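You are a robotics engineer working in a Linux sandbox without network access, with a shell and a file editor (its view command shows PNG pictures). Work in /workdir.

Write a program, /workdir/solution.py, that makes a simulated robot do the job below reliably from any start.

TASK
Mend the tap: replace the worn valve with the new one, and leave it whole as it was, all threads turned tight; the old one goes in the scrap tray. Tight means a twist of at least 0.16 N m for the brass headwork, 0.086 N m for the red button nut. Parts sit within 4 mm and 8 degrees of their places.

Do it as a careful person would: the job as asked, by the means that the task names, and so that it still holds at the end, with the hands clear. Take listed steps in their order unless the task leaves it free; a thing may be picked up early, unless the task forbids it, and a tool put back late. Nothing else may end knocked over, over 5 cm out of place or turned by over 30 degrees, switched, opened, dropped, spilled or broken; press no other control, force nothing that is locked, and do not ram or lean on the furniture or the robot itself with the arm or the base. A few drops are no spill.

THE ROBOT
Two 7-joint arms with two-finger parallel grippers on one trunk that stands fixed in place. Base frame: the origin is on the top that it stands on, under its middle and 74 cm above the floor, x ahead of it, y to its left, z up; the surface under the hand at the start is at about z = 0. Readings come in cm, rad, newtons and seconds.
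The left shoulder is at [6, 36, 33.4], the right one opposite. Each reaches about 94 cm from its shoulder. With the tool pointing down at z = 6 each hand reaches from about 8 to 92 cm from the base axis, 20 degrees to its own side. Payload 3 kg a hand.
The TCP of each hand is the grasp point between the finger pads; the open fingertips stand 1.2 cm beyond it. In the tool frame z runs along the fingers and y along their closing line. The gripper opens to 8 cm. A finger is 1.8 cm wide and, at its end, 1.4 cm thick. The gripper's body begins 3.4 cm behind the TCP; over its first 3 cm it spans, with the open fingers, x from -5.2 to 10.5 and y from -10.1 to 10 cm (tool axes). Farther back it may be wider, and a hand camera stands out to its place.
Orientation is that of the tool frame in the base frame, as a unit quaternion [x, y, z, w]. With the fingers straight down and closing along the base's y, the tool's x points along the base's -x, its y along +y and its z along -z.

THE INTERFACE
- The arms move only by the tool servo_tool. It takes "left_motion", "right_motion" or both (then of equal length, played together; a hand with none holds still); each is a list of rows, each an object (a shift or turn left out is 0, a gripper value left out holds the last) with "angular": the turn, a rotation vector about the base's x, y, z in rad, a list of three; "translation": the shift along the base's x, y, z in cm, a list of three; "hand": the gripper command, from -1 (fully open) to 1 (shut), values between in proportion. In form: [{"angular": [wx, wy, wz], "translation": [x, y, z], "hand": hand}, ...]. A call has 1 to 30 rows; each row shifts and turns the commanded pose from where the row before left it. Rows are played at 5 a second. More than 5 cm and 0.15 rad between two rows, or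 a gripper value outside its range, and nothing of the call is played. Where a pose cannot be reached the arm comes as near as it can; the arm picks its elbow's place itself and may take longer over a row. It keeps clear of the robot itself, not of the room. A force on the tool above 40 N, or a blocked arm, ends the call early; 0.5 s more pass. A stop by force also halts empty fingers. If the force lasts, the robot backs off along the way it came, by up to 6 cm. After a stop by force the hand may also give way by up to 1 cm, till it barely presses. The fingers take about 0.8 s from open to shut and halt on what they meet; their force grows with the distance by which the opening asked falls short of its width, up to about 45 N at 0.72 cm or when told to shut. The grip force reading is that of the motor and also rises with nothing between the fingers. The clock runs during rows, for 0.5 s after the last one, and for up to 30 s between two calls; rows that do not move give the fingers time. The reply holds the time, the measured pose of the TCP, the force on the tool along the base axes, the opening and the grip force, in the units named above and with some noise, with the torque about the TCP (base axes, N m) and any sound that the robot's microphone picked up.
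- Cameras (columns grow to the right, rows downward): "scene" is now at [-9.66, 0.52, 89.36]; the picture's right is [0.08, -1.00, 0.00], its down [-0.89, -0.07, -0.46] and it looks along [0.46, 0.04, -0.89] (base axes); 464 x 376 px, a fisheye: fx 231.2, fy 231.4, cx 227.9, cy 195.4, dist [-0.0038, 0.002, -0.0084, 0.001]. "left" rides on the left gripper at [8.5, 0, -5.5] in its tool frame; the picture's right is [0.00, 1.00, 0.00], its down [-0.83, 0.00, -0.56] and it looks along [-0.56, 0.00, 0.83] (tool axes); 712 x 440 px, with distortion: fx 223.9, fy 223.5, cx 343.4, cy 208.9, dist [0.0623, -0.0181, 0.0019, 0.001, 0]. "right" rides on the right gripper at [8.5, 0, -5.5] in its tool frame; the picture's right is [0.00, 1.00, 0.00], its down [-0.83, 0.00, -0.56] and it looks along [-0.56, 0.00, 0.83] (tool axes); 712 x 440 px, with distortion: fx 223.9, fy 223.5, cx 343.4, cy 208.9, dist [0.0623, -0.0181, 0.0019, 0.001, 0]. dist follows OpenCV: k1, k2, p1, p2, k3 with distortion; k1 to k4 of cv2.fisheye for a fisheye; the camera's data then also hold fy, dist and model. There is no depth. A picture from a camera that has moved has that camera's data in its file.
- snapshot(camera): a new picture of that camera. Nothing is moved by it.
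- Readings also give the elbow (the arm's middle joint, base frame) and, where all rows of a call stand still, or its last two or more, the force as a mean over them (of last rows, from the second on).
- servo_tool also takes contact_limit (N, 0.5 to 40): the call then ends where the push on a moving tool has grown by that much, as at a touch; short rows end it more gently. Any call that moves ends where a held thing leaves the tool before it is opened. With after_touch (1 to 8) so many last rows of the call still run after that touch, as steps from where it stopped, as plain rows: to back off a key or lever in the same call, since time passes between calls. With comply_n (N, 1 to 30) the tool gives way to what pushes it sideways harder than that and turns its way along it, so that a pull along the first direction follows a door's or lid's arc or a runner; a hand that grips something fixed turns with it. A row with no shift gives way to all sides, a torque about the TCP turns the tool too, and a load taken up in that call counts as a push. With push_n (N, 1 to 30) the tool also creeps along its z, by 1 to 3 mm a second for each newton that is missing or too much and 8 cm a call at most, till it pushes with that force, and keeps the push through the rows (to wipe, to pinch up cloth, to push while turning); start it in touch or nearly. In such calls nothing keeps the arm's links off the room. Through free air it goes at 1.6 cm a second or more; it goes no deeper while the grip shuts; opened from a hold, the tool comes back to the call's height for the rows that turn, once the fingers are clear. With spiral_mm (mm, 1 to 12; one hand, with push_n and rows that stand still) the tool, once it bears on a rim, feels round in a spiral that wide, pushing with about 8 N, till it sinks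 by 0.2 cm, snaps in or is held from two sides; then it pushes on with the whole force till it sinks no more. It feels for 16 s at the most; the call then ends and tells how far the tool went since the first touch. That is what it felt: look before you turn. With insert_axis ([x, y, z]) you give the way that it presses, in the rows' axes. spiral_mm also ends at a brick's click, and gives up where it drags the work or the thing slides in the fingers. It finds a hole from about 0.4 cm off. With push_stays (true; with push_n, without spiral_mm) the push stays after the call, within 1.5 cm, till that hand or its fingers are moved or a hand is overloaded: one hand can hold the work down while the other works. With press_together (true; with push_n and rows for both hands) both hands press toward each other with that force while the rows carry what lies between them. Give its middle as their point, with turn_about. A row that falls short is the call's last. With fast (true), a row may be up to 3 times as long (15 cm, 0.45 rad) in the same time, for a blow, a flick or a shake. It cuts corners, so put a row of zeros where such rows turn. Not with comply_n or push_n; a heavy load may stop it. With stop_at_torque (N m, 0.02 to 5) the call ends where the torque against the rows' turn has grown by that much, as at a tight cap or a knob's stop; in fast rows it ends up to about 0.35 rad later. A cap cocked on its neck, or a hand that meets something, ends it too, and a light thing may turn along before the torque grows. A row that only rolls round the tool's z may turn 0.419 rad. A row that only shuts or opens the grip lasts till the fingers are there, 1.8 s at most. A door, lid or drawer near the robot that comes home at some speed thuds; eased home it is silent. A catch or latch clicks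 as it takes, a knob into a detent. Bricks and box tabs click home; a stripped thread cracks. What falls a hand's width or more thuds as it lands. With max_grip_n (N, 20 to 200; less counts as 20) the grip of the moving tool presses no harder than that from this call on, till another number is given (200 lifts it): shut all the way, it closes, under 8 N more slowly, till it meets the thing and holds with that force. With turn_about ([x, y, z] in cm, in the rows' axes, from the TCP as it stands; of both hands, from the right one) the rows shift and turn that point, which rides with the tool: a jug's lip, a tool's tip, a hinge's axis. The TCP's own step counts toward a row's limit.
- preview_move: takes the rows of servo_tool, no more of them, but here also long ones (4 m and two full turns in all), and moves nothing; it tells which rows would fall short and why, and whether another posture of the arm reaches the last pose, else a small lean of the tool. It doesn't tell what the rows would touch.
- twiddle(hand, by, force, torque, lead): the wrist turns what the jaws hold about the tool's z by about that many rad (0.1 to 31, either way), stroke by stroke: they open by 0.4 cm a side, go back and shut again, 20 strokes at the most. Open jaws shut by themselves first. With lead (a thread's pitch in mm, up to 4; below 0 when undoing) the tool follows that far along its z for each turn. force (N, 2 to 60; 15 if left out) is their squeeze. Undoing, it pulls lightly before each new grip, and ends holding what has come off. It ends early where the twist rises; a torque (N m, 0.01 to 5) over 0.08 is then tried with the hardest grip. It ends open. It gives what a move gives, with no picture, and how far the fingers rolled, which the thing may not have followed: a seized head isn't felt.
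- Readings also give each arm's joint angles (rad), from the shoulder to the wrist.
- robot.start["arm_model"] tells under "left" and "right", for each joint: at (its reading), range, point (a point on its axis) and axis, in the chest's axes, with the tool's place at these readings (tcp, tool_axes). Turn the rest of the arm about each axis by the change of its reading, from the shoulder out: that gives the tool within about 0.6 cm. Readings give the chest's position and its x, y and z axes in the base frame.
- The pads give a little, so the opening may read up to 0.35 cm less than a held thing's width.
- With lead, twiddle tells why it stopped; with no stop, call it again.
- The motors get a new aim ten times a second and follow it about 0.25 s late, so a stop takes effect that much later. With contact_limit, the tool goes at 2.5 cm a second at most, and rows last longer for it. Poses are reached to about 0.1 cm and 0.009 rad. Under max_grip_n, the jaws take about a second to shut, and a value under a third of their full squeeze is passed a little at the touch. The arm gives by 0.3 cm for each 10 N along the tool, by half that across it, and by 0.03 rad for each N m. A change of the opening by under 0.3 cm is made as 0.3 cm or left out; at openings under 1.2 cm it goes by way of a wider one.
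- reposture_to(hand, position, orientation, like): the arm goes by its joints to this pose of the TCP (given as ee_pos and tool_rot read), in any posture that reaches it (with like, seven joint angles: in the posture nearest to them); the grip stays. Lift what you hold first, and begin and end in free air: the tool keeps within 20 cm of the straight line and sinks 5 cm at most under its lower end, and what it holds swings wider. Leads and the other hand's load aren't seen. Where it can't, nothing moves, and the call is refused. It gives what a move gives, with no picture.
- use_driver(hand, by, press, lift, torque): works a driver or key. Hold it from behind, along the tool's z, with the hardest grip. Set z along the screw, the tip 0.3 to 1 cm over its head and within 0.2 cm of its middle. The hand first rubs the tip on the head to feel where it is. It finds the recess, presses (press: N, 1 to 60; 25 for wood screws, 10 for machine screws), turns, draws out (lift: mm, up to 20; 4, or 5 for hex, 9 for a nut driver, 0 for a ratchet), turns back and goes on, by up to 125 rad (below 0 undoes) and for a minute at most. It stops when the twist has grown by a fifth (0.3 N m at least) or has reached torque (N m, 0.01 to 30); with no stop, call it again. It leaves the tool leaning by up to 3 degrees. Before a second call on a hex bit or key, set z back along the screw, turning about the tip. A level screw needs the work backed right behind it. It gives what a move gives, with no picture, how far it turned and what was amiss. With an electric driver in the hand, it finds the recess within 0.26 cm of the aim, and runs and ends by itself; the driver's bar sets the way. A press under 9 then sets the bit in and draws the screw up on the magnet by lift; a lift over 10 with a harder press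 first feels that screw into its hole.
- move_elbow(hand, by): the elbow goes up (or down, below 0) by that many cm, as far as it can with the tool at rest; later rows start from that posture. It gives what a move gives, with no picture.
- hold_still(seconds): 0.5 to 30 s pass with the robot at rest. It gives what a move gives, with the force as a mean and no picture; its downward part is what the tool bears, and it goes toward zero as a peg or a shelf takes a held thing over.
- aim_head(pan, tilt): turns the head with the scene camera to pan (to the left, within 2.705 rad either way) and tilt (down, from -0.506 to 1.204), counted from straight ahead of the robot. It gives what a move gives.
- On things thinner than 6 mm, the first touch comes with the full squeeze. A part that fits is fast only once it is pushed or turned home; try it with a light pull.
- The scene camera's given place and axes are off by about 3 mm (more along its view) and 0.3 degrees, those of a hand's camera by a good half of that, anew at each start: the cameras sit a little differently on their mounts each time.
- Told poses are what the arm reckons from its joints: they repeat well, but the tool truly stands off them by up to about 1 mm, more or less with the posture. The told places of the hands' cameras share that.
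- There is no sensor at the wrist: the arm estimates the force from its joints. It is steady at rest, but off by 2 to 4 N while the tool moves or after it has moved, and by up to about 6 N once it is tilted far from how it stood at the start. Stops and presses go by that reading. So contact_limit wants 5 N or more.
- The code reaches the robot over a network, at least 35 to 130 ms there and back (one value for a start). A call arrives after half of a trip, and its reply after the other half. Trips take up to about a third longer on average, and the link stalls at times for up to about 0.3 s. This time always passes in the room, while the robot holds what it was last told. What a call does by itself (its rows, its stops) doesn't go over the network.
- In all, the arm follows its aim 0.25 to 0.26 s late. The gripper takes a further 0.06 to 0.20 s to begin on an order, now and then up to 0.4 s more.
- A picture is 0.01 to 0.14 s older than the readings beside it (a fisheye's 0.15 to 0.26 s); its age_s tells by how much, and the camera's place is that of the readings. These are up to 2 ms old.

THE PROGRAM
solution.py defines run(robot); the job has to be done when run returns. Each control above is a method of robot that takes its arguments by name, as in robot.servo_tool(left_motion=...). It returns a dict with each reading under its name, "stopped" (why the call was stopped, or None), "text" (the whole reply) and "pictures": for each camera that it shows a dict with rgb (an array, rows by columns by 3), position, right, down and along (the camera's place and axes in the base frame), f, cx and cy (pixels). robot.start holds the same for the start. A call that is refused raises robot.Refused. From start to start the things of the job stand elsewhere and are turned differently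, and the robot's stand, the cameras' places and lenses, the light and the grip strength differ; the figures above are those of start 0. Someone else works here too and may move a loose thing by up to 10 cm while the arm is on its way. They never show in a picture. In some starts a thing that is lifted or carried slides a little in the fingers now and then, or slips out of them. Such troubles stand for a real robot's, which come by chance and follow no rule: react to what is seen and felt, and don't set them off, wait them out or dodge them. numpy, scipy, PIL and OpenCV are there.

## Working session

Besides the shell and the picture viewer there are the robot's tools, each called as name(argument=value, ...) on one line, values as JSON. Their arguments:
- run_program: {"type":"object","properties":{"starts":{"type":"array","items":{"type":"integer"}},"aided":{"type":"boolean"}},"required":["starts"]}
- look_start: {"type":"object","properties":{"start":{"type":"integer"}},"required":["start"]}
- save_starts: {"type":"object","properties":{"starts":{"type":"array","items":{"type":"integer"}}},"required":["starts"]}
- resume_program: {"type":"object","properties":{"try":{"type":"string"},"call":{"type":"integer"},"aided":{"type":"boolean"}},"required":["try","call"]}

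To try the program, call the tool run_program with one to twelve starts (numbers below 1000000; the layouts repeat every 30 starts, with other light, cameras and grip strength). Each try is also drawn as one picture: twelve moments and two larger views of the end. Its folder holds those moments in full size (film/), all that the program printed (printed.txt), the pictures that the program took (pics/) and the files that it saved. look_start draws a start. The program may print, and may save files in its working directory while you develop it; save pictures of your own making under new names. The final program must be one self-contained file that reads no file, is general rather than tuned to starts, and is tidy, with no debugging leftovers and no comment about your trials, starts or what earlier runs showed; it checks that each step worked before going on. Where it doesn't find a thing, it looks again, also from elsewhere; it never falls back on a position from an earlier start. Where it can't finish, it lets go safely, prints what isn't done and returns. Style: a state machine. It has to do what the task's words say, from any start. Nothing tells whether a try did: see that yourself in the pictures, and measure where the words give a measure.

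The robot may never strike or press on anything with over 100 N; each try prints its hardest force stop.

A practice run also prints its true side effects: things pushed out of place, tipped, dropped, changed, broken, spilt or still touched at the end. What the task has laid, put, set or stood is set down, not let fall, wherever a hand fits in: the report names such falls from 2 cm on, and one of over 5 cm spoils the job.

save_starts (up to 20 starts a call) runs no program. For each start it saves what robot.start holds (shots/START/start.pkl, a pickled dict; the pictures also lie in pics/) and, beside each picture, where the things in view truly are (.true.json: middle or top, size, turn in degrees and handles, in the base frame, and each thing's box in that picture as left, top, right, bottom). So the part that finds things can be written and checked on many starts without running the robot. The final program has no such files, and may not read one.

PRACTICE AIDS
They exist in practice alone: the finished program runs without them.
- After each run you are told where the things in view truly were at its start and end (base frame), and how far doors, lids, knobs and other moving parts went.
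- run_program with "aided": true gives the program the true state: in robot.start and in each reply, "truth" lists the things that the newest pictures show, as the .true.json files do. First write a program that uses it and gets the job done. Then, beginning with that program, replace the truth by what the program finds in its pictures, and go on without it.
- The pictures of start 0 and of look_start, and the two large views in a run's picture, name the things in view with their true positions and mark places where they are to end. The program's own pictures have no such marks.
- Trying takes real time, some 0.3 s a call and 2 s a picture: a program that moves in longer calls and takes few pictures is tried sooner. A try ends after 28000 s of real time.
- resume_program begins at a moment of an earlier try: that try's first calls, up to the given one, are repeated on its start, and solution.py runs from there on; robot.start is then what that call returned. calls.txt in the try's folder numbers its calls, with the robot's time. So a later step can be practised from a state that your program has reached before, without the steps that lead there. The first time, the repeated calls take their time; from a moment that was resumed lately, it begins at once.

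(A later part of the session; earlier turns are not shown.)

```bash
cd /workdir; cat dev/s/c_things.py dev/s/d_room.py
```

```text
# --------------------------------------------------------------------------------------------------
# The things of the job
# --------------------------------------------------------------------------------------------------

def strokes(lines, spacing):
    """Lines through points, cut into short strokes: an array by stroke, end and axis."""
    pieces = []
    for line in map(np.array, lines):
        for start, end in zip(line, line[1:]):
            points = np.linspace(start, end, int(np.linalg.norm(end - start) / spacing) + 2)
            pieces.append(np.stack([points[:-1], points[1:]], 1))
    return np.concatenate(pieces)


def ring(z, radius, sides=24):
    """A closed line round the upright axis; the radius is that of the circle inside it."""
    angles = (2 * np.arange(sides + 1) + 1) * math.pi / sides
    radius /= math.cos(math.pi / sides)
    return np.stack([radius * np.cos(angles), radius * np.sin(angles), np.full(sides + 1, z)], 1)


def rectangle(length, width):
    return ring(0, 0.5, 4) * [length, width, 1]


class Drawing:
    """A thing that is known by a few lines."""

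    def __init__(self, *lines, spacing=0.4):
        self.lines = strokes(lines, spacing)
        self.span = 1 + np.linalg.norm(self.lines[..., :2], axis=-1).max() + 2 * self.lines[..., 2].max()

    def outline(self, place, eye):
        return place.put(self.lines)


class Solid:
    """A turned part: its rims from the foot up, as (height, radius) or (height, radius, sides), further
    lines on it, the tilts at which it can rest, the turn after which it looks the same again, and the
    turns after which it nearly does."""

    def __init__(self, rims, marks=(), tilts=(0.0,), symmetry=0.0, twins=()):
        self.heights, self.radii = np.array([rim[:2] for rim in rims]).T
        self.height, self.tilts, self.symmetry, self.twins = self.heights[-1], tilts, symmetry, twins
        self.lines = strokes([*(ring(*rim) for rim in rims), *marks], 0.15)
        self.radius = np.linalg.norm(self.lines[..., :2], axis=-1).max()
        self.span = 1 + self.radius + self.height / 2
        self.half = np.array([0, 0, self.height / 2])

    def rest(self, tilt):
        """How high its middle lies over what it rests on."""
        return float(np.max((self.lines[:, 0] - self.half) @ [math.sin(tilt), 0, -math.cos(tilt)]))

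    def outline(self, place, eye):
        """The rims, marks and flanks that can be seen from the eye."""
        eye = place.rot.inv().apply(eye - place.middle) + self.half
        lines = [self.lines]
        for h0, r0, h1, r1 in zip(self.heights, self.radii, self.heights[1:], self.radii[1:]):
            graze = (r0 + (r1 - r0) / max(h1 - h0, 1e-3) * (eye[2] - h0)) / max(math.hypot(*eye[:2]), 1e-3)
            if h1 - h0 > 0.1 and abs(graze) < 1:
                sides = math.atan2(eye[1], eye[0]) + np.array([-1, 1]) * math.acos(graze)
                lines.append(strokes([[point(r0 * heading(side), h0), point(r1 * heading(side), h1)] for side in sides], 0.15))
        lines = np.concatenate(lines)
        rays = eye - lines.mean(1)
        probes = lines.mean(1) + np.geomspace(0.08, 6, 24)[:, None, None] * rays / np.linalg.norm(rays, axis=1)[:, None]
        inside = np.hypot(probes[..., 0], probes[..., 1]) < np.interp(probes[..., 2], self.heights, self.radii, 0, 0) - 0.02
        return place.put(lines[~inside.any(0)] - self.half)

    def evidence(self, plans, place):
        """What speaks for or against a place, besides the outline."""
        return 0.0


class Nut(Solid):
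    """The nut tells which way up it is by its red button."""

    def evidence(self, plans, place):
        button, axis = place.put(ring(0, 0.4) + self.half), place.rot.apply([0, 0, 1])
        reds = [np.mean(plan.sample(plan.tint(RED), button) > 0.25) for plan in plans
                if axis @ (plan.view.origin - place.middle) > 0.25 * np.linalg.norm(plan.view.origin - place.middle)]
        return 0.5 * (np.mean(reds) - 0.5) if reds else 0.0


class Handle(Solid):
    """The handle tells which way up it is by the seams in the underside of its hub."""
    SEAMS = strokes([[[0.45 * x, y, -0.65], [0.9 * x, y, -0.65]] for x in (-1, 1) for y in (-0.54, -0.34, 0.34, 0.54)], 0.1)

    def evidence(self, plans, place):
        if place.tilt == 0:
            return 0.0
        return max(np.mean([plan.score(replace(place, yaw=place.yaw + turn).put(self.SEAMS)) for plan in plans])
                   for turn in (0, QUARTER)) - 0.15


@dataclass(eq=False)
class Part:
    """A part of the tap. Its heights count from its foot."""
    name: str
    shape: Solid
    seat: float             # the level of its foot on the tap
    entry: float            # the level of its foot where it may first meet the tap
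    grip: float             # the TCP's height on it when it is held upright
    width: float            # the opening then
    opening: float          # the opening that passes over it
    side_grip: tuple        # the height at which it is held when it has fallen over, and the opening then
    shoulder: tuple         # the height of a face that the fingertips can feel on the tap, and the opening for that
    turns: int = 0          # of its thread
    pitch: float = 0.0
    squeeze: float = 0.0    # the grip to screw it in with, in N: the fingers slip well above the twist called for

    @property
    def mouth(self):
        """The level of its foot when it stands loose on the tap."""
        return self.seat + self.turns * self.pitch


SPOKE = np.array([[0.97, 0.45, 0.65], [1.6, 0.45, 0.65], [2.3, 0.65, 0.65], [2.72, 0.55, 0.65], [2.9, 0.25, 0.65]])
SPOKES = [Place(np.zeros(3), k * QUARTER).put(np.vstack([SPOKE, SPOKE[::-1] * [1, -1, 1]])) for k in range(4)]

NUT = Part('red button nut',
           Nut([(0, 0.68), (0.22, 0.9), (1.1, 0.9), (1.2, 0.73)], [ring(0, 0.3)], (0, QUARTER, math.pi)),
           seat=15.0, entry=15.6, grip=1.42, width=1.8, opening=2.9, side_grip=(0.6, 1.8), shoulder=(1.2, 0.0),
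           turns=6, pitch=0.095, squeeze=32)
HANDLE = Part('cross handle',
              Handle([(0, 0.96, 4), (1.3, 0.96, 4)], [*SPOKES, ring(0, 0.37, 4), ring(1.3, 0.37, 4)], (0, math.pi), QUARTER),
              seat=13.7, entry=15.6, grip=1.38, width=2.9, opening=6.0, side_grip=(0.65, 5.7), shoulder=(1.3, 1.3))
COLLAR = Part('spindle collar',
              Solid([(0, 1.02), (1.2, 1.02)], [ring(0, 0.62), ring(1.2, 0.62)], (0, QUARTER)),
              seat=12.5, entry=15.6, grip=1.4, width=2.0, opening=3.2, side_grip=(0.6, 2.0), shoulder=(1.2, 1.4))
COVER = Part('bell cover',
             Solid([(0, 2.05), (1.75, 2.05), (2.5, 1.7), (3.0, 0.62)], [ring(0, 1.7)], (0, QUARTER, 2.0, math.pi)),
             seat=9.5, entry=13.4, grip=2.8, width=4.0, opening=5.4, side_grip=(1.1, 4.0), shoulder=(2.95, 1.6))
HEADWORK = Part('brass headwork',
                Solid([(0, 1.1), (0.6, 1.1), (0.6, 1.3, 6), (2.2, 1.3, 6), (2.2, 0.87), (2.8, 0.87), (2.8, 0.52), (4.8, 0.52),
                       (4.8, 0.32, 4), (6.05, 0.32, 4), (6.05, 0.22), (6.7, 0.22)], (), (0, QUARTER, 1.8), math.pi, (TURN / 6, TURN / 3)),
                seat=8.9, entry=11.4, grip=3.6, width=1.75, opening=3.5, side_grip=(4.45, 1.0), shoulder=(2.2, 2.2),
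                turns=3, pitch=0.2, squeeze=200)
NEW_VALVE = Part('new valve',
                 Solid([(0, 1.05), (0.6, 1.05), (0.6, 0.3), (3.3, 0.3)], (), (0, 1.87)),
                 seat=8.1, entry=9.5, grip=2.9, width=0.55, opening=2.4, side_grip=(2.4, 0.55), shoulder=(3.3, 0.0))
WORN_VALVE = replace(NEW_VALVE, name='worn valve')
MENDED = [NEW_VALVE, HEADWORK, COVER, COLLAR, HANDLE, NUT]

BUTTON = Drawing(ring(0, 0.73), spacing=0.1)
PLATE = Drawing(rectangle(16, 14) + [1.5, 0, 0])
TRAY = Drawing(rectangle(12, 13))
BOARD = Drawing(rectangle(10, 10))
TUB = Drawing(rectangle(23, 30))
LEAFLET = Drawing([[8, -21, 15], [0, -21, 0], [0, 21, 0], [8, 21, 15]])
BUTTON_TOP, BODY_TOP, PLATE_TOP, TRAY_RIM, TRAY_FLOOR, BOARD_TOP, TUB_RIM = 16.2, 9.5, 2.3, 2.5, 0.4, 0.9, 9.0


def find_button(views, near, reach):
    """The red button on the whole tap, or None."""
    middle, redness = patch(views, RED, point(near, BUTTON_TOP), reach, 1.3)
    return locate(views, BUTTON, Place(middle), 0.4, cell=0.05) if redness > 0.3 else None


def fit_camera(sightings):
    """The tap's axis and the camera's error that best explain the button's places in uncorrected views."""
    def misses(unknowns):
        button, error = point(unknowns, BUTTON_TOP), np.append(unknowns[2:], [0, 0])
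        pixels = [np.subtract(View(view.picture, error).pixels(button)[:2], view.pixels(place.middle)[:2])
                  for view, place in sightings]
        return np.append(np.ravel(pixels) / 0.6, unknowns[2:] / np.repeat([0.17, 0.003], 3))

    unknowns = least_squares(misses, np.append(sightings[-1][1].xy, np.zeros(6)), loss='soft_l1', f_scale=2.0).x
    return unknowns[:2], np.append(unknowns[2:], [0, 0])


def find_part(views, shape, xy, floors, reach, cell=0.05, tilts=None):
    """The likeliest place and posture of a part that rests near xy on one of these levels."""
    found = []
    for floor, tilt in product(floors, tilts or shape.tilts):
        guess = Place(point(xy, floor + shape.rest(tilt)), 0.0, tilt)
        plans = [Plan(view, guess.middle, reach + shape.span, cell) for view in views]
        if 0 < tilt < math.pi:
            places = [match(plans, shape, guess, reach, yaws) for yaws in np.arange(0, TURN, TURN / 48).reshape(2, -1)]
        else:
            place = match(plans, shape, guess, reach, np.arange(0, shape.symmetry + 0.01, 0.1))
            places = [place, *(match(plans, shape, place, cell, [place.yaw + turn]) for turn in shape.twins)]
        found += [replace(place, score=place.score + shape.evidence(plans, place)) for place in places]
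    return max(found, key=lambda place: place.score)


# --------------------------------------------------------------------------------------------------
# The room: what stands where, and how low the hand may go
# --------------------------------------------------------------------------------------------------

def lattice(*spans, spacing=1.7):
    """Points that fill a box, given by its spans along x, y and z."""
    steps = [np.linspace(low, high, math.ceil(abs(high - low) / spacing) + 1) for low, high in spans]
    return np.stack(np.meshgrid(*steps), -1).reshape(-1, 3)


HAND = np.vstack([lattice((-2, 2), (-10.2, 10.2), (-3.4, -11.5)), lattice((-5.3, -3), (-1.8, 1.8), (-4.6, -8.1)),
                  lattice((7.6, 10.1), (-1.8, 1.8), (-4.9, -6)), lattice((3, 11.2), (-1.8, 1.8), (-6.7, -9.5)),
                  lattice((-4, 4), (-4, 4), (-10, -34), spacing=2.7)])
FINGER = np.vstack([lattice((-0.9, 0.9), (0, 1.4), (TIP, -1.5), spacing=0.5), lattice((-1, 1), (1, 2.6), (-1.6, -3.4), spacing=0.8)])
WRIST = lattice((-5, 5), (-5, 5), (-5, 5), spacing=2.5)
LOOSE_TOP = 7.0
TUB_TOP = 11.5


def finger_depth(lean):
    """How far the TCP has to stay over a level for the fingertips to be just clear of it."""
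    return 0.12 + TIP * math.cos(lean) + 0.9 * abs(math.sin(lean))


def hand_body(pose):
    """Points of the gripper's body and of the wrist, counted from the TCP."""
    inward = (SHOULDER['right'] - pose.pos[:2]) / distance(pose.pos, SHOULDER['right'])
    leaning = pose.rot * orientation(pose.yaw).inv()
    return np.vstack([pose.rot.apply(HAND), leaning.apply(point(8.8 * inward, 21)) + WRIST])


@dataclass
class Block:
    """An upright box on the table. With a slope, its top rises from its near side."""
    xy: np.ndarray
    yaw: float
    length: float
    width: float
    top: float
    slope: float = 1e4

    def local(self, points):
        return (points[..., :2] - self.xy) @ np.stack([heading(self.yaw), heading(self.yaw + QUARTER)], 1)

    def gap(self, points):
        """How far outside it the points are, seen from above; below 0 inside."""
        beyond = np.abs(self.local(points)) - [self.length / 2, self.width / 2]
        return np.linalg.norm(np.maximum(beyond, 0), axis=-1) + np.minimum(beyond.max(-1), 0)

    def height(self, points, margin):
        ramp = self.slope * (self.local(points)[..., 0] + self.length / 2 + margin)
        return np.where(self.gap(points) < margin, np.minimum(self.top, ramp), 0.0)


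@dataclass
class Hold:
    """How a part sits in the hand: its middle and axis in the tool frame, and its yaw less the hand's."""
    part: Part
    middle: np.ndarray
    axis: np.ndarray
    spin: float
    width: float
    doubt: float    # how much lower than this it may hang, if it was gripped anyhow

    @classmethod
    def of(cls, part, place, pose, width, doubt=0.0):
        middle, axis = pose.rot.inv().apply([place.middle - pose.pos, place.rot.apply([0, 0, 1])])
        return cls(part, middle, axis, place.yaw - pose.yaw, width, doubt)

    def place(self, pose):
        axis = pose.rot.apply(self.axis)
        tilt = math.acos(np.clip(axis[2], -1, 1))
        yaw = math.atan2(axis[1], axis[0]) if math.sin(tilt) > 0.1 else pose.yaw + self.spin
        return Place(pose.pos + pose.rot.apply(self.middle), yaw, tilt)

    def pose(self, xy, floor, yaw, lean):
        """The pose of the hand at which the part rests on a level at xy."""
        place = self.place(Pose(np.zeros(3), yaw, lean))
        return Pose(point(xy, floor + self.part.shape.rest(place.tilt)) - place.middle, yaw, lean)


class Room:
    """What is known of the things on the table."""

    def __init__(self):
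        self.tap = self.tray = self.board = self.tub = self.leaflet = None
        self.stack = [WORN_VALVE, *MENDED[1:]]
        self.loose = {}
        self.failed = []    # where grips have been tried since the last one that worked
        self.bare = np.zeros((0, 2))
        self.far_edge, self.right_edge = math.inf, -math.inf

    def see_tray(self, views, near, reach):
        """Find the scrap tray by its colour and its rim. Tells whether it showed."""
        away_from_tub = (lambda xy: self.tub_block().gap(xy) > 6) if self.tub else (lambda xy: True)
        middle, _ = patch(views, ORANGE, point(near, TRAY_RIM), reach, 9.0, away_from_tub)
        tray = locate(views, TRAY, Place(middle), 4.0, np.arange(0, math.pi, 0.06), cell=0.15)
        if tray.score > 0.25:
            self.tray = tray
        return tray.score > 0.25

    def see_rest(self, views):
        """Find the spares board, the things that stand in the way, and the bare table."""
        def find(shape, middle, reach, yaws):
            place = locate(views, shape, Place(np.array(middle, float)), reach, yaws)
            place = locate(views, shape, place, 4.0, place.yaw + np.linspace(-0.06, 0.06, 7))
            return place if place.score > 0.25 else None

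        self.board = find(BOARD, [35, 5, BOARD_TOP], 45, np.arange(0, QUARTER, 0.06))
        self.tub = find(TUB, [50, 0, TUB_RIM], 35, np.arange(0, math.pi, 0.03))
        self.leaflet = find(LEAFLET, [45, 40, 0], 25, np.arange(-0.6, 0.6, 0.02))
        plans = [Plan(view, point(self.tap.xy, 0), 55, 0.5) for view in views]
        near = np.linalg.norm(plans[0].xy - self.tap.xy, axis=-1) < 25
        table = np.zeros(near.shape, bool)
        for plan in plans:
            smooth = cv2.erode(np.uint8((plan.steepness < 0.02) & plan.seen), np.ones((2, 2)))
            labels = cv2.connectedComponents(smooth, connectivity=4)[1]
            table |= labels == np.bincount(labels[near & (smooth > 0)], minlength=2)[1:].argmax() + 1
        table = cv2.morphologyEx(np.uint8(table), cv2.MORPH_CLOSE, np.ones((3, 3)))
        self.bare = plans[0].xy[::2, ::2][cv2.distanceTransform(table, cv2.DIST_L2, 3)[::2, ::2] > 8]
        self.far_edge = max(self.bare[:, 0].max() + 4, self.tub.xy[0] + 11.5 if self.tub else 0)
        self.right_edge = self.bare[:, 1].min() - 4

    def tub_block(self):
        return Block(self.tub.xy, self.tub.yaw, 23.5, 30.5, TUB_TOP)

    def tray_block(self):
        return Block(self.tray.xy, self.tray.yaw, 12, 13, TRAY_FLOOR)

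    def loose_block(self, part):
        place, shape = self.loose[part], part.shape
        length = 2 * shape.rest(abs(QUARTER - place.tilt))
        return Block(place.xy, place.yaw, length, 2 * shape.radius, place.middle[2] + shape.rest(place.tilt))

    def floors(self):
        """The blocks that a part can rest on."""
        floors = [Block(self.tap.xy + 1.5 * heading(self.tap.yaw), self.tap.yaw, 16, 14, PLATE_TOP)]
        if self.tray:
            floors.append(self.tray_block())
        if self.board:
            floors.append(Block(self.board.xy, self.board.yaw, 10, 10, BOARD_TOP))
        return floors

    def levels(self, xy):
        """The levels that a part at xy may rest on; near an edge there are two."""
        return sorted({max(float(floor.height(xy, margin)) for floor in self.floors()) for margin in (-0.8, 0.8)})

    def blocks(self, without=None):
        tap, top = self.tap, max([BODY_TOP] + [part.seat + part.shape.height for part in self.stack])
        across = 6.0 if HANDLE in self.stack else 4.4
        blocks = [*self.floors(), Block(tap.xy, tap.yaw, across, across, top),
                  Block(tap.xy + 4 * heading(tap.yaw), tap.yaw, 8, 2.6, BODY_TOP)]
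        if self.tray:
            for yaw, (out, width) in zip(self.tray.yaw + QUARTER * np.arange(4), [(5.85, 13), (6.35, 12)] * 2):
                blocks.append(Block(self.tray.xy + out * heading(yaw), yaw, 0.7, width, TRAY_RIM))
        if self.tub:
            blocks.append(self.tub_block())
        if self.leaflet:
            blocks.append(Block(self.leaflet.xy + 9.7 * heading(self.leaflet.yaw), self.leaflet.yaw, 19.4, 43, 27, 1.9))
        return blocks + [self.loose_block(part) for part in self.loose if part is not without]

    def lowest(self, pose, opening, floor=0.0, margin=0.3, without=None, hold=None):
        """The lowest level of the TCP at which the hand is clear of the blocks and of a level floor."""
        finger = FINGER + [0, opening / 2, 0]
        fingers = pose.rot.apply(np.vstack([finger, finger * [1, -1, 1]]))
        groups = [(hand_body(pose), margin + 0.7, 0.3), (fingers, margin, 0.08)]
        if hold:
            shape = hold.part.shape
            groups.append((hold.place(pose).put(shape.lines[::3, 0] - shape.half) - pose.pos, margin + 0.7, 0.3))
        blocks = [block for block in self.blocks(without) if block.gap(pose.pos) < 20 + 25 * abs(pose.lean)]
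        return max(np.max(np.max([block.height(points + pose.pos, around) for block in blocks], 0, initial=floor) + over - points[:, 2])
                   for points, around, over in groups)

    def clear_of_wall(self, start, end):
        """Whether the hand keeps off the wall behind the table's far edge on its way between two poses."""
        return all(pose.pos[0] + hand_body(pose)[:, 0].max() < self.far_edge + 2.5 for pose in start.way_to(end, 10))

    def free_spots(self, part):
        """Places on the bare table for a part. The best are near the tap, leave room for the hand, are easy to
        reach, and have no way over the tub between them and the tap."""
        spots = self.bare
        to_tap, to_right, to_left, to_trunk = (np.linalg.norm(spots - xy, axis=1)
                                               for xy in (self.tap.xy, SHOULDER['right'], SHOULDER['left'], 0))
        crowding = [(13.5 if block.top > 4.2 else 6.2 + part.shape.radius) - block.gap(spots) for block in self.blocks(without=part)]
        faults = [*crowding, 36 - to_right, to_right - 63, 28 - to_left, 28 - to_trunk,
                  spots[:, 0] + 13 - self.far_edge, self.right_edge + 10 - spots[:, 1]]
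        if self.tub:
            faults.append(4 - self.tub_block().gap(np.linspace(self.tap.xy, spots, 20)).min(0))
        order = np.argsort(to_tap + 2 * np.sum(np.maximum(faults, 0) ** 2, 0))
        return spots[order][np.max(crowding, 0)[order] < 4.5]

    def tap_points(self):
        """Points round the whole tap."""
        return np.vstack([ring(PLATE_TOP, 2.3), ring(BUTTON_TOP, 3.3)]) + point(self.tap.xy, 0)

    def failures(self, xy):
        return sum(distance(xy, other) < 1.5 for other in self.failed)

    def in_tray(self, part):
        return part in self.loose and self.tray_block().gap(self.loose[part].xy) < -0.8

    def could_lie_at(self, xy, part, views):
        """Whether something that shows at xy could be this part: it is on the table, is neither the tray's rim
        nor another part, has not been gripped at in vain, and is not hidden behind a block in all the views."""
        if xy[0] > self.far_edge or xy[1] < self.right_edge or -0.9 < self.tray_block().gap(xy) < 0.5 or self.failures(xy) > 3:
            return False
        others = [self.loose_block(other) for other in self.loose if other is not part]
        if any(distance(xy, block.xy) < max(block.length, block.width) / 2 + 0.3 for block in others):
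            return False
        rays = [np.linspace(point(xy, PLATE_TOP + 0.5), view.origin, 40) for view in views]
        return any(all(np.all(block.height(ray, 0.3) < ray[:, 2]) for block in self.blocks(without=part)) for ray in rays)
```

```bash
cd /workdir; cat dev/s/b_see.py; cat dev/s/z_dev.py dev/s/x3.py; cat dev/lg.sh dev/lc.sh dev/ed.py dev/base.py
```

```text
# --------------------------------------------------------------------------------------------------
# Seeing. A picture of the hand camera is redrawn as the plan of a level plane. Things are found by
# laying the outline that they would have on the edges in that plan.
# --------------------------------------------------------------------------------------------------

class View:
    """A picture of the hand camera, put right by the error of the camera's told place.

    The error is a shift and a turn in the camera's own axes, then a shift along the base's x and y."""

    def __init__(self, picture, error):
        self.picture = picture
        told = np.array([picture['right'], picture['down'], picture['along']], float).T
        self.origin = np.asarray(picture['position'], float) + told @ error[:3] + point(error[6:], 0)
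        self.axes = told @ Rotation.from_rotvec(error[3:6]).as_matrix()

    def pixels(self, points):
        """Where points show in the picture, and whether they do so clear of the fingers."""
        picture = self.picture
        k1, k2, p1, p2, k3 = picture['dist']
        local = (points - self.origin) @ self.axes
        depth = np.maximum(local[..., 2], 1e-3)
        x, y = local[..., 0] / depth, local[..., 1] / depth
        square = np.minimum(x * x + y * y, 4.0)
        gain = 1 + square * (k1 + square * (k2 + square * k3))
        u = picture['cx'] + picture['f'] * (x * gain + 2 * p1 * x * y + p2 * (square + 2 * x * x))
        v = picture['cy'] + picture['fy'] * (y * gain + 2 * p2 * x * y + p1 * (square + 2 * y * y))
        rows, columns = picture['rgb'].shape[:2]
        return u, v, (square < 3.3) & (y < 0.24) & (u > 1) & (u < columns - 2) & (v > 1) & (v < rows - 2)

    def cast(self, points, z):
        """Where the rays from the camera through the points meet the level z."""
        rays = points - self.origin
        return self.origin[:2] + rays[..., :2] * (z - self.origin[2]) / rays[..., 2:]


class Plan:
    """A view redrawn on a level square round a middle. Its rows go along x, its columns along y."""

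    def __init__(self, view, middle, half, cell):
        self.view, self.z, self.cell, self.corner = view, middle[2], cell, middle[:2] - half
        steps = np.arange(round(2 * half / cell) + 1) * cell
        self.xy = self.corner + np.stack(np.meshgrid(steps, steps, indexing='ij'), -1)
        points = np.dstack([self.xy, np.full(self.xy.shape[:2], self.z)])
        u, v, self.seen = view.pixels(points)
        cells_a_pixel = np.linalg.norm(points - view.origin, axis=-1) / view.picture['f'] / cell
        blur = max(0.7, 0.5 / cells_a_pixel[len(steps) // 2, len(steps) // 2])
        smooth = cv2.GaussianBlur(np.asarray(view.picture['rgb'], np.float32), (0, 0), blur)
        rgb = cv2.remap(smooth, np.float32(u), np.float32(v), cv2.INTER_CUBIC, borderMode=cv2.BORDER_REPLICATE)
        self.tone = np.log(rgb.clip(0, 255) + 12)
        scale = np.float32(np.maximum(cells_a_pixel, 1) * self.seen / 8)[..., None]
        along_x, along_y = (cv2.Sobel(self.tone, cv2.CV_32F, *order) * scale for order in ((0, 1), (1, 0)))
        self.steepness = np.sqrt(np.mean(along_x ** 2 + along_y ** 2, -1))
        slopes = np.dstack([np.mean(along_x ** 2 - along_y ** 2, -1), np.mean(2 * along_x * along_y, -1)])
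        self.edges, self.ridges = (slopes / (self.steepness ** 2 + full ** 2)[..., None] for full in (0.03, 0.15))

    def tint(self, mix):
        """A mix of red over green and green over blue, which does not change with the brightness."""
        return np.float32(-np.diff(self.tone, axis=-1) @ mix * self.seen)

    def sample(self, field, points):
        """The values of a field on this plan where the points show."""
        return map_coordinates(field, ((self.view.cast(points, self.z) - self.corner) / self.cell).T, order=1)

    def wanted(self, outline):
        """The edge value that each stroke of an outline calls for, weighted by its length."""
        run = np.diff(self.view.cast(outline, self.z), axis=1)[:, 0]
        length, doubled = np.linalg.norm(run, axis=1), 2 * np.arctan2(run[:, 1], run[:, 0])
        return -np.stack([np.cos(doubled), np.sin(doubled)], 1) * (length / length.sum())[:, None]

    def score(self, outline, sharp=False):
        """How well the edges follow an outline, from about 0 to 1. Sharp favours their steepest line."""
        field, wanted = self.ridges if sharp else self.edges, self.wanted(outline)
        return float(sum(self.sample(field[..., k], outline.mean(1)) @ wanted[:, k] for k in (0, 1)))

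    def slide(self, outline, cells):
        """The scores of an outline shifted by up to so many cells either way."""
        places = np.round((self.view.cast(outline.mean(1), self.z) - self.corner) / self.cell).astype(int)
        low, size = places.min(0), np.ptp(places, axis=0) + 1
        stencil = np.zeros((*size, 2), np.float32)
        np.add.at(stencil, tuple((places - low).T), self.wanted(outline))
        crop = np.float32([[1, 0, cells - low[1]], [0, 1, cells - low[0]]])
        window = cv2.warpAffine(self.edges, crop, tuple(int(n) for n in size[::-1] + 2 * cells))
        return cv2.matchTemplate(window, stencil, cv2.TM_CCORR)


RED, ORANGE, BRASS = (1.0, -1.5), (1.0, 0.3), (-1.2, 1.0)


@dataclass
class Place:
    """A thing's middle, its yaw, how far its axis tilts towards that yaw, and how well it showed."""
    middle: np.ndarray
    yaw: float = 0.0
    tilt: float = 0.0
    score: float = 0.0

    @property
    def xy(self):
        return self.middle[:2]

    @property
    def rot(self):
        return Rotation.from_euler('yz', [self.tilt, self.yaw])

    def put(self, points):
        """Points given in the thing's own axes, in the base frame."""
        return points @ self.rot.as_matrix().T + self.middle


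def match(plans, shape, guess, reach, yaws=(0.0,)):
    """Where within reach of a guess, and at which of the yaws, a shape lies best on the edges."""
    cell = plans[0].cell
    cells, place = math.ceil(reach / cell), replace(guess, score=-math.inf)
    for yaw in yaws:
        scores = sum(plan.slide(shape.outline(replace(guess, yaw=yaw), plan.view.origin), cells) for plan in plans)
        if scores.max() > place.score:
            shift = (np.array(np.unravel_index(scores.argmax(), scores.shape)) - cells) * cell
            place = Place(guess.middle + point(shift, 0), yaw, guess.tilt, scores.max())

    def fit(change, sharp=True):
        moved = Place(place.middle + point(change, 0), change[2])
        return np.mean([plan.score(moved.put(outline), sharp) for plan, outline in zip(plans, outlines)])

    simplex = np.vstack([np.zeros(3), np.diag([2 * cell, 2 * cell, 0.04])])
    for _ in range(2):
        outlines = [shape.outline(place, plan.view.origin) - place.middle for plan in plans]
        best = minimize(lambda change: -fit(change), simplex[0], method='Nelder-Mead',
                        options={'initial_simplex': simplex, 'xatol': 0.005, 'fatol': 0.002}).x
        place = Place(place.middle + point(best, 0), place.yaw + best[2], place.tilt, fit(best, False))
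    return place


def locate(views, shape, guess, reach, yaws=(0.0,), cell=0.25):
    """Match a shape in views."""
    return match([Plan(view, guess.middle, reach + shape.span, cell) for view in views], shape, guess, reach, yaws)


def patch(views, mix, middle, half, size, allowed=lambda xy: True):
    """The middle of the patch of that size in which the views show most of a tint, and how much that is."""
    plans = [Plan(view, middle, half, size / 9) for view in views]
    votes = sum(cv2.GaussianBlur(plan.tint(mix).clip(0, 1), (0, 0), 2.5) for plan in plans) * allowed(plans[0].xy)
    return point(plans[0].xy.reshape(-1, 2)[votes.argmax()], middle[2]), votes.max()


def oddities(views, earlier, middle, screen):
    """The places where small things stand out in all the views, from their surroundings and from earlier views
    if there are any. Those that stand out most and lie near the middle come first. What lies behind the
    screen, a cloud of points, does not count."""
    logs, count = 0.0, 0
    for view, before in zip(views, earlier or [None] * len(views)):
        plan = Plan(view, middle, 45, 0.16)
        hull = cv2.convexHull(np.int32((view.cast(screen, plan.z) - plan.corner) / plan.cell))
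        tone, seen = plan.tone, plan.seen & (cv2.fillConvexPoly(np.zeros(plan.seen.shape, np.uint8), hull, 1).T == 0)
        if before:
            old = Plan(before, middle, 45, 0.16)
            tone, seen = tone - old.tone + 3, seen & old.seen
        odd = np.abs(tone - cv2.medianBlur(np.uint8(np.clip(40 * tone, 0, 255)), 31) / 40).max(-1)
        logs, count = logs + seen * np.log(cv2.GaussianBlur(odd * seen, (0, 0), 4) + 0.02), count + seen
    odd = np.float32((count > 0) * np.exp(logs / np.maximum(count, 1) - np.linalg.norm(plan.xy - middle[:2], axis=-1) / 40))
    peaks = (odd == cv2.dilate(odd, np.ones((17, 17)))) & (odd > 0.08)
    return plan.xy[peaks][np.argsort(-odd[peaks])]


# ---- development harness ----
import pickle, time, traceback
LOG = open('log.txt', 'w')
def log(*a):
    print(*a, file=LOG); LOG.flush()
def r2(v, n=2): return np.round(np.asarray(v, float), n).tolist()
TRUE = {NUT: 'red button nut', HANDLE: 'cross handle', COLLAR: 'black spindle collar', COVER: 'bell cover', HEADWORK: 'brass headwork', NEW_VALVE: 'new valve', WORN_VALVE: 'worn valve'}

class Spy:
    def __init__(s, robot):
        s.r = robot; s.start = robot.start; s.Refused = robot.Refused; s.T = {}; s.n = 0; s.t = 0; s.job = None; s.state = ''; s.previews = 0
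        s.note(robot.start)
    def note(s, rep):
        for t in rep.get('truth', []) or []: s.T[t['name']] = dict(t, seen=s.n)
        s.t = rep.get('t', s.t)
    def snapshot(s, camera):
        rep = s.r.snapshot(camera=camera); s.n += 1; s.note(rep)
        pic = dict(rep['pictures'][camera]); ok, pic['rgb'] = cv2.imencode('.png', pic['rgb'])
        pickle.dump(dict(pic=pic, truth=rep.get('truth'), known=dict(s.T), error=s.job.error.copy(), tap=s.job.room.tap and (s.job.room.tap.middle.copy(), s.job.room.tap.yaw)), open('%03d_%s.pk' % (s.n, s.state), 'wb'))
        return rep
    def preview_move(s, **k):
        s.previews += 1; return s.r.preview_move(**k)
    def __getattr__(s, name):
        f = getattr(s.r, name)
        def call(**k):
            rep = f(**k); s.note(rep)
            rows = k.get('right_motion'); opts = {a: b for a, b in k.items() if 'motion' not in a}
            if 'left_motion' not in k:
                log('      . %6.1f' % rep['t'], name[:5], len(rows or []), [r['hand'] for r in rows or [] if 'hand' in r] or '', opts or '', r2(rep['right_ee_pos']), 'F', rep['right_wrist_force'], 'T', rep['right_ft_torque'][2], 'w', rep['right_grip_width'], 'q', r2(rep['right_joint angles'], 1), (rep['stopped'] or '')[:90], *[l for l in rep['text'].split('\n') if l.startswith(('fingers', 'strokes', 'sound', 'heard', 'the right tool'))])
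            return rep
        return call

def truth(spy, part):
    t = spy.T.get(TRUE[part])
    return '-' if not t else '%s yaw %s tilt %s%s' % (t['centre'], t['yaw'], t.get('tilt'), '' if t['seen'] == spy.n else ' (old)')
def show(p): return p and '%s yaw %d tilt %d score %.2f' % (r2(p.middle), math.degrees(p.yaw), math.degrees(p.tilt), p.score)

def spied(name, after=None):
    plain = getattr(Job, name)
    def state(self, *a, **k):
        spy = self.robot
        if after is None:
            spy.state = name + '_' + self.part.name.split()[-1]
            if name != 'choose': log('%6.1f' % spy.t, name.upper(), self.part.name, 'previews', spy.previews, 'cpu %.0f' % time.process_time())
        try: out = plain(self, *a, **k)
        except (Trouble, spy.Refused) as e:
            log('   TROUBLE in', name, ':', str(e)[:200]); raise
        if after: log('  ', name, after(self, out, *a))
        return out
    setattr(Job, name, state)
for _n in ('survey', 'aim', 'choose', 'take', 'unscrew', 'set_down', 'find', 'pick', 'fetch', 'fit', 'screw', 'tighten_headwork', 'tighten_nut', 'check', 'recover', 'give_up', 'finish'): spied(_n)
spied('examine', lambda s, out, xy: '%s -> %s | true %s' % (r2(xy, 1), show(out), truth(s.robot, s.part)))
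spied('see_on_tap', lambda s, out: '%s | true %s' % (show(out), truth(s.robot, s.part)))
spied('feel', lambda s, out, yaw: 'foot-seat %s' % (out and round(out - s.part.seat, 2)))
spied('first_in_reach', lambda s, p, poses: '%s yaw %.2f lean %.2f' % (r2(p.pos), p.yaw, p.lean))
_centre = Job.centre_tap
def centre(s):
    _centre(s); log('      centre', r2(s.room.tap.xy), r2(s.error[6:]))
Job.centre_tap = centre
_screw = Job.screw
def screw(s):
    s.look(); log('   contact', truth(s.robot, s.part), 'wanted', round(math.degrees(s.room.tap.yaw + s.handle_yaw)), 'axis', r2(s.room.tap.xy)); return _screw(s)
Job.screw = screw
_locate = locate
def locate(views, shape, guess, reach, *a, **k):
    out = _locate(views, shape, guess, reach, *a, **k)
    if shape is not BUTTON: log('      locate', [n for n in ('PLATE', 'TRAY', 'BOARD', 'TUB', 'LEAFLET') if globals()[n] is shape][0], show(out))
    return out
_find_part = find_part
def find_part(views, *a, **k):
    out = _find_part(views, *a, **k); log('      find_part', len(views), show(out)); return out

def run(robot):
    spy = Spy(robot); job = spy.job = Job(spy)
    try: job.run()
    except Exception:
        log(traceback.format_exc()); print(traceback.format_exc()[-900:])
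    log('END', spy.t, 'troubles', {p.name: n for p, n in job.tries.items()})

# ---- experiment: drops anywhere on the way ----
_hover = Job.hover
RNG = DROP = None
def rng(s):
    global RNG, DROP
    if RNG is None:
        RNG = np.random.default_rng(int(1000 * abs(s.robot.start['right_ee_pos'][0] + s.robot.start['right_ee_pos'][1])))
        cases = [(p, st) for p in (NUT, HANDLE, COLLAR, COVER, HEADWORK) for st in ('set_down', 'fit')] + [(WORN_VALVE, 'set_down'), (NEW_VALVE, 'fit')]
        DROP = [cases[i] for i in RNG.choice(len(cases), 3, replace=False)]
    return RNG
def hover(s, pose, opening=None):
    arm, r = s.arm, rng(s)
    case = (s.part, s.robot.state.rsplit('_', 1)[0])
    if s.hold and case in DROP and distance(arm.pose.pos, pose.pos) > 8:
        DROP.remove(case)
        level = s.flight_level(pose)
        if arm.pose.pos[2] < level: s.go(arm.pose.at(level))
        share = r.uniform(0.0, 1.0)
        mid = Pose(point(arm.pose.pos + share * (pose.pos - arm.pose.pos), level), arm.pose.yaw + share * (pose.yaw - arm.pose.yaw), arm.pose.lean)
        s.go(mid)
        tipped = replace(mid, lean=-r.uniform(0.0, 0.45))
        if arm.reaches([tipped]) and s.room.lowest(tipped, 8.0, hold=s.hold) < level: s.go(tipped)
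        log('   INJECTED DROP', s.part.name, r2(arm.pose.pos), 'lean %.2f' % arm.pose.lean)
        arm.open(min(8, s.hold.width + 2)); arm.shut(LIGHT)
        raise Trouble('injected drop')
    return _hover(s, pose, opening)
Job.hover = hover
_th = Job.tighten_headwork
def th(s):
    out = _th(s); k = int(rng(s).integers(0, 3)); s.square_yaw += k * math.pi / 3; log('   INJECTED square error', k * 60); return out
Job.tighten_headwork = th
#!/bin/bash
# top-level log of a run between two sim times
awk -v a=${2:-0} -v b=${3:-9999} '/^ *[0-9]+\.[0-9] [A-Z]/{t=$1} t>=a&&t<=b&&!/^      /{print}' /workdir/runs/$1/log.txt | sed 's/ previews.*//' | cut -c1-${4:-170}
#!/bin/bash
# all lines of a run's log between two sim times
awk -v a=$2 -v b=$3 '/^ *[0-9]+\.[0-9] [A-Z]/{t=$1} /^      \. /{t=$2} t>=a&&t<=b&&!/centre/{print}' /workdir/runs/$1/log.txt | sed 's/ previews.*//; s/^      //; s/ T -\?[0-9.]* / /' | cut -c1-${4:-200}
def sub(f, a, b):
    f='/workdir/dev/s/'+{'A':'a_arm','B':'b_see','C':'c_things','D':'d_room','J':'e_job','Z':'z_dev'}.get(f,f)+'.py'
    s=open(f).read(); assert s.count(a)==1, (f, a, s.count(a)); open(f,'w').write(s.replace(a,b))
import sys, time; sys.path.insert(0,'/workdir/dev')
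for _f in ('a_arm','b_see','c_things','d_room','e_job'): exec(compile(open('/workdir/dev/s/%s.py'%_f).read(),_f,'exec'))
from pk import load, mont, proj, crop, glob
R='/workdir/runs/'
def r2(v,n=2): return np.round(np.asarray(v,float),n).tolist()
def show(p): return p and '%s yaw %d tilt %d score %.2f' % (r2(p.middle), math.degrees(p.yaw), math.degrees(p.tilt), p.score)
def overlay(view, outline, half=60, sc=2.2, gamma=0.7):
    u,v,_=view.pixels(outline); c=np.array([u.mean(),v.mean()])
    M=np.array([[sc,0,half*sc-c[0]*sc],[0,sc,half*sc-c[1]*sc]])
    im=cv2.warpAffine(view.picture['rgb'],M,(int(2*half*sc),)*2,flags=cv2.INTER_CUBIC); im=((im/255)**gamma*255).astype(np.uint8)
    for a,b in zip(u.mean(1),v.mean(1)):
        x,y=M@[a,b,1]; 
        if 0<=x<im.shape[1]-1 and 0<=y<im.shape[0]-1: im[int(round(y)),int(round(x))]=(0,255,0)
    return im
PARTS={'nut':NUT,'handle':HANDLE,'collar':COLLAR,'cover':COVER,'headwork':HEADWORK,'valve':NEW_VALVE}
TRUE={'nut': 'red button nut', 'handle': 'cross handle', 'collar': 'black spindle collar', 'cover': 'bell cover', 'headwork': 'brass headwork', 'valve': 'new valve', 'worn': 'worn valve'}
```

```bash
cd /workdir; ls runs | grep 033; dev/lg.sh 033_start62 | awk '/INJECTED/{c++} c>=1' | head -120 | cut -c1-200; grep -n INJECTED runs/033_start62/log.txt
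```

```text
033_start43
033_start60
033_start61
033_start62
033_start63
033_start64
033_start65
033_start66
   INJECTED DROP cross handle [42.17, -6.97, 17.98] lean -0.43
   TROUBLE in set_down : injected drop
 168.9 RECOVER cross handle
 176.5 FIND cross handle
   first_in_reach [36.14, -6.66, 8.65] yaw 3.09 lean 0.00
   examine [42.1, -7.0] -> None | true [45.5, 19.9, 0.7] yaw -41.0 tilt 0
   first_in_reach [25.22, 10.32, 12.6] yaw 2.81 lean 0.00
   examine [30.9, 8.4] -> [31.44, 10.4, 0.65] yaw 58 tilt 180 score 0.37 | true [45.5, 19.9, 0.7] yaw -41.0 tilt 0
   first_in_reach [22.61, -0.19, 12.6] yaw 3.59 lean 0.00
   examine [28.0, 2.4] -> None | true [45.5, 19.9, 0.7] yaw -41.0 tilt 0
   first_in_reach [8.85, 10.05, 8.65] yaw 3.59 lean 0.00
   examine [14.3, 12.7] -> None | true [45.5, 19.9, 0.7] yaw -41.0 tilt 0
   first_in_reach [6.45, 9.25, 8.65] yaw 3.59 lean 0.00
   examine [11.9, 11.9] -> None | true [45.5, 19.9, 0.7] yaw -41.0 tilt 0
   TROUBLE in first_in_reach : the hand cannot get there
   examine [9.6, -43.5] -> None | true [45.5, 19.9, 0.7] yaw -41.0 tilt 0
   first_in_reach [25.96, 34.55, 9.55] yaw 3.59 lean 0.00
   examine [31.4, 37.2] -> None | true [45.5, 19.9, 0.7] yaw -41.0 tilt 0
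   first_in_reach [13.0, 16.63, 10.95] yaw 3.59 lean 0.00
   examine [18.4, 19.2] -> None | true [45.5, 19.9, 0.7] yaw -41.0 tilt 0
   first_in_reach [5.52, -23.14, 8.68] yaw 1.63 lean -0.60
   TROUBLE in first_in_reach : the hand cannot get there
   examine [5.8, -27.6] -> [2.92, -27.67, 0.65] yaw 12 tilt 180 score 0.48 | true [45.5, 19.9, 0.7] yaw -41.0 tilt 0
 291.0 TAKE spindle collar
   feel foot-seat -0.03
 309.1 SET_DOWN spindle collar
   first_in_reach [46.42, -11.75, 1.4] yaw 1.63 lean 0.00
   INJECTED DROP spindle collar [25.75, 7.92, 18.0] lean -0.37
   TROUBLE in set_down : injected drop
 316.0 RECOVER spindle collar
   feel foot-seat None
 328.9 FIND spindle collar
   first_in_reach [33.87, 8.96, 11.1] yaw 0.60 lean 0.00
   examine [28.9, 5.6] -> [28.79, 5.1, 2.9] yaw 5 tilt 0 score 0.69 | true [28.8, 5.2, 2.9] yaw -99.0 tilt 0
 344.3 TAKE bell cover
   feel foot-seat 0.0
 359.8 SET_DOWN bell cover
   first_in_reach [46.42, -11.75, 2.8] yaw 0.60 lean 0.00
 375.5 TAKE brass headwork
   feel foot-seat -0.03
 387.2 UNSCREW brass headwork
 437.1 SET_DOWN brass headwork
   first_in_reach [45.42, -21.75, 3.4] yaw 2.34 lean 0.00
 454.8 TAKE worn valve
   feel foot-seat -0.05
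 469.1 SET_DOWN worn valve
   first_in_reach [32.38, -12.46, 3.3] yaw 2.34 lean 0.00
   first_in_reach [32.8, -12.42, 3.3] yaw 2.34 lean 0.00
 484.2 FIND worn valve
   first_in_reach [28.62, -8.12, 10.05] yaw 2.34 lean 0.00
   examine [32.8, -12.4] -> [32.82, -12.39, 2.05] yaw 3 tilt 0 score 0.78 | true [32.8, -12.4, 2.1] yaw -115.0 tilt 0
 491.8 FIND new valve
   first_in_reach [32.62, 39.65, 10.55] yaw -0.40 lean 0.00
   examine [27.1, 42.0] -> [26.94, 41.97, 2.55] yaw 5 tilt 0 score 0.73 | true [27.0, 42.0, 2.6] yaw -90.0 tilt 0
 499.8 PICK new valve
   first_in_reach [26.94, 41.97, 3.8] yaw -0.39 lean -0.20
 515.0 SET_DOWN new valve
   first_in_reach [56.42, -11.75, 2.9] yaw -0.39 lean -0.20
 535.8 FIND new valve
   first_in_reach [61.96, -14.04, 9.65] yaw -0.39 lean 0.00
   examine [56.4, -11.7] -> [56.33, -11.75, 1.65] yaw 5 tilt 0 score 0.73 | true [56.4, -11.7, 1.7] yaw -90.0 tilt 0
 540.3 PICK new valve
   first_in_reach [56.33, -11.75, 2.9] yaw -0.39 lean 0.00
 555.9 FIT new valve
   first_in_reach [24.32, 9.29, 11.0] yaw 1.18 lean 0.00
 568.3 CHECK new valve
   feel foot-seat -0.06
 579.4 FIND brass headwork
   first_in_reach [47.71, -16.2, 11.35] yaw 1.18 lean 0.00
   examine [45.4, -21.7] -> [45.61, -21.95, 3.35] yaw 2 tilt 0 score 0.59 | true [45.6, -21.9, 3.3] yaw -179.0 tilt 0
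 582.4 PICK brass headwork
   first_in_reach [45.61, -21.95, 3.6] yaw 1.18 lean 0.00
 604.1 FIT brass headwork
   first_in_reach [24.32, 9.29, 12.91] yaw 3.85 lean 0.00
   contact [24.3, 9.3, 12.8] yaw -119.0 tilt 0 wanted 65 axis [24.32, 9.29]
 614.2 SCREW brass headwork
 657.0 TIGHTEN_HEADWORK brass headwork
   feel foot-seat -0.01
   first_in_reach [26.84, 14.74, 16.25] yaw 1.14 lean 0.00
   see_on_tap [24.28, 9.27, 12.25] yaw 59 tilt 0 score 0.51 | true [24.3, 9.3, 12.3] yaw -121.0 tilt 0
   feel foot-seat -0.06
   first_in_reach [26.84, 14.74, 16.25] yaw 1.14 lean 0.00
   see_on_tap [24.28, 9.28, 12.25] yaw 59 tilt 0 score 0.52 | true [24.3, 9.3, 12.3] yaw -121.0 tilt 0
   INJECTED square error 0
 707.6 CHECK brass headwork
   feel foot-seat -0.05
 713.1 FIND bell cover
   first_in_reach [48.94, -6.3, 9.5] yaw 1.14 lean 0.00
   examine [46.4, -11.7] -> [46.48, -11.87, 1.5] yaw 3 tilt 0 score 0.76 | true [46.5, -11.8, 1.5] yaw -115.0 tilt 0
 719.2 PICK bell cover
   first_in_reach [46.48, -11.87, 2.8] yaw 1.18 lean 0.00
 733.2 FIT bell cover
   first_in_reach [24.32, 9.29, 12.3] yaw 2.75 lean 0.00
 750.4 CHECK bell cover
   feel foot-seat 0.01
 763.6 FIND spindle collar
   first_in_reach [24.54, 9.33, 12.6] yaw 2.36 lean 0.00
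   examine [28.8, 5.1] -> [28.82, 5.1, 2.9] yaw 3 tilt 0 score 0.68 | true [28.8, 5.2, 2.9] yaw -99.0 tilt 0
 767.2 PICK spindle collar
   first_in_reach [28.82, 5.1, 3.88] yaw 1.57 lean 0.40
 780.6 SET_DOWN spindle collar
   first_in_reach [47.42, -11.75, 1.58] yaw 1.57 lean 0.40
 800.7 FIND spindle collar
   first_in_reach [47.42, -5.75, 8.6] yaw 1.57 lean 0.00
   examine [47.4, -11.7] -> [47.29, -11.64, 0.6] yaw 0 tilt 0 score 0.60 | true [47.3, -11.6, 0.6] yaw -99.0 tilt 0
 803.8 PICK spindle collar
   first_in_reach [47.29, -11.64, 1.4] yaw 1.57 lean 0.00
 819.1 FIT spindle collar
   first_in_reach [24.32, 9.29, 13.9] yaw 3.14 lean 0.00
 833.8 CHECK spindle collar
   feel foot-seat -0.04
 844.9 FIND cross handle
   TROUBLE in first_in_reach : the hand cannot get there
   examine [2.9, -27.7] -> None | true [45.5, 19.9, 0.7] yaw -41.0 tilt 0
   TROUBLE in first_in_reach : the hand cannot get there
   examine [9.6, -43.9] -> None | true [45.5, 19.9, 0.7] yaw -41.0 tilt 0
   first_in_reach [7.4, -23.28, 8.68] yaw 1.24 lean -0.60
   examine [5.9, -27.5] -> None | true [45.5, 19.9, 0.7] yaw -41.0 tilt 0
   first_in_reach [1.66, -23.68, 8.68] yaw 1.63 lean -0.60
   TROUBLE in first_in_reach : the hand cannot get there
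112:   INJECTED DROP cross handle [42.17, -6.97, 17.98] lean -0.43
210:   INJECTED DROP spindle collar [25.75, 7.92, 18.0] lean -0.37
516:   INJECTED square error 0
```

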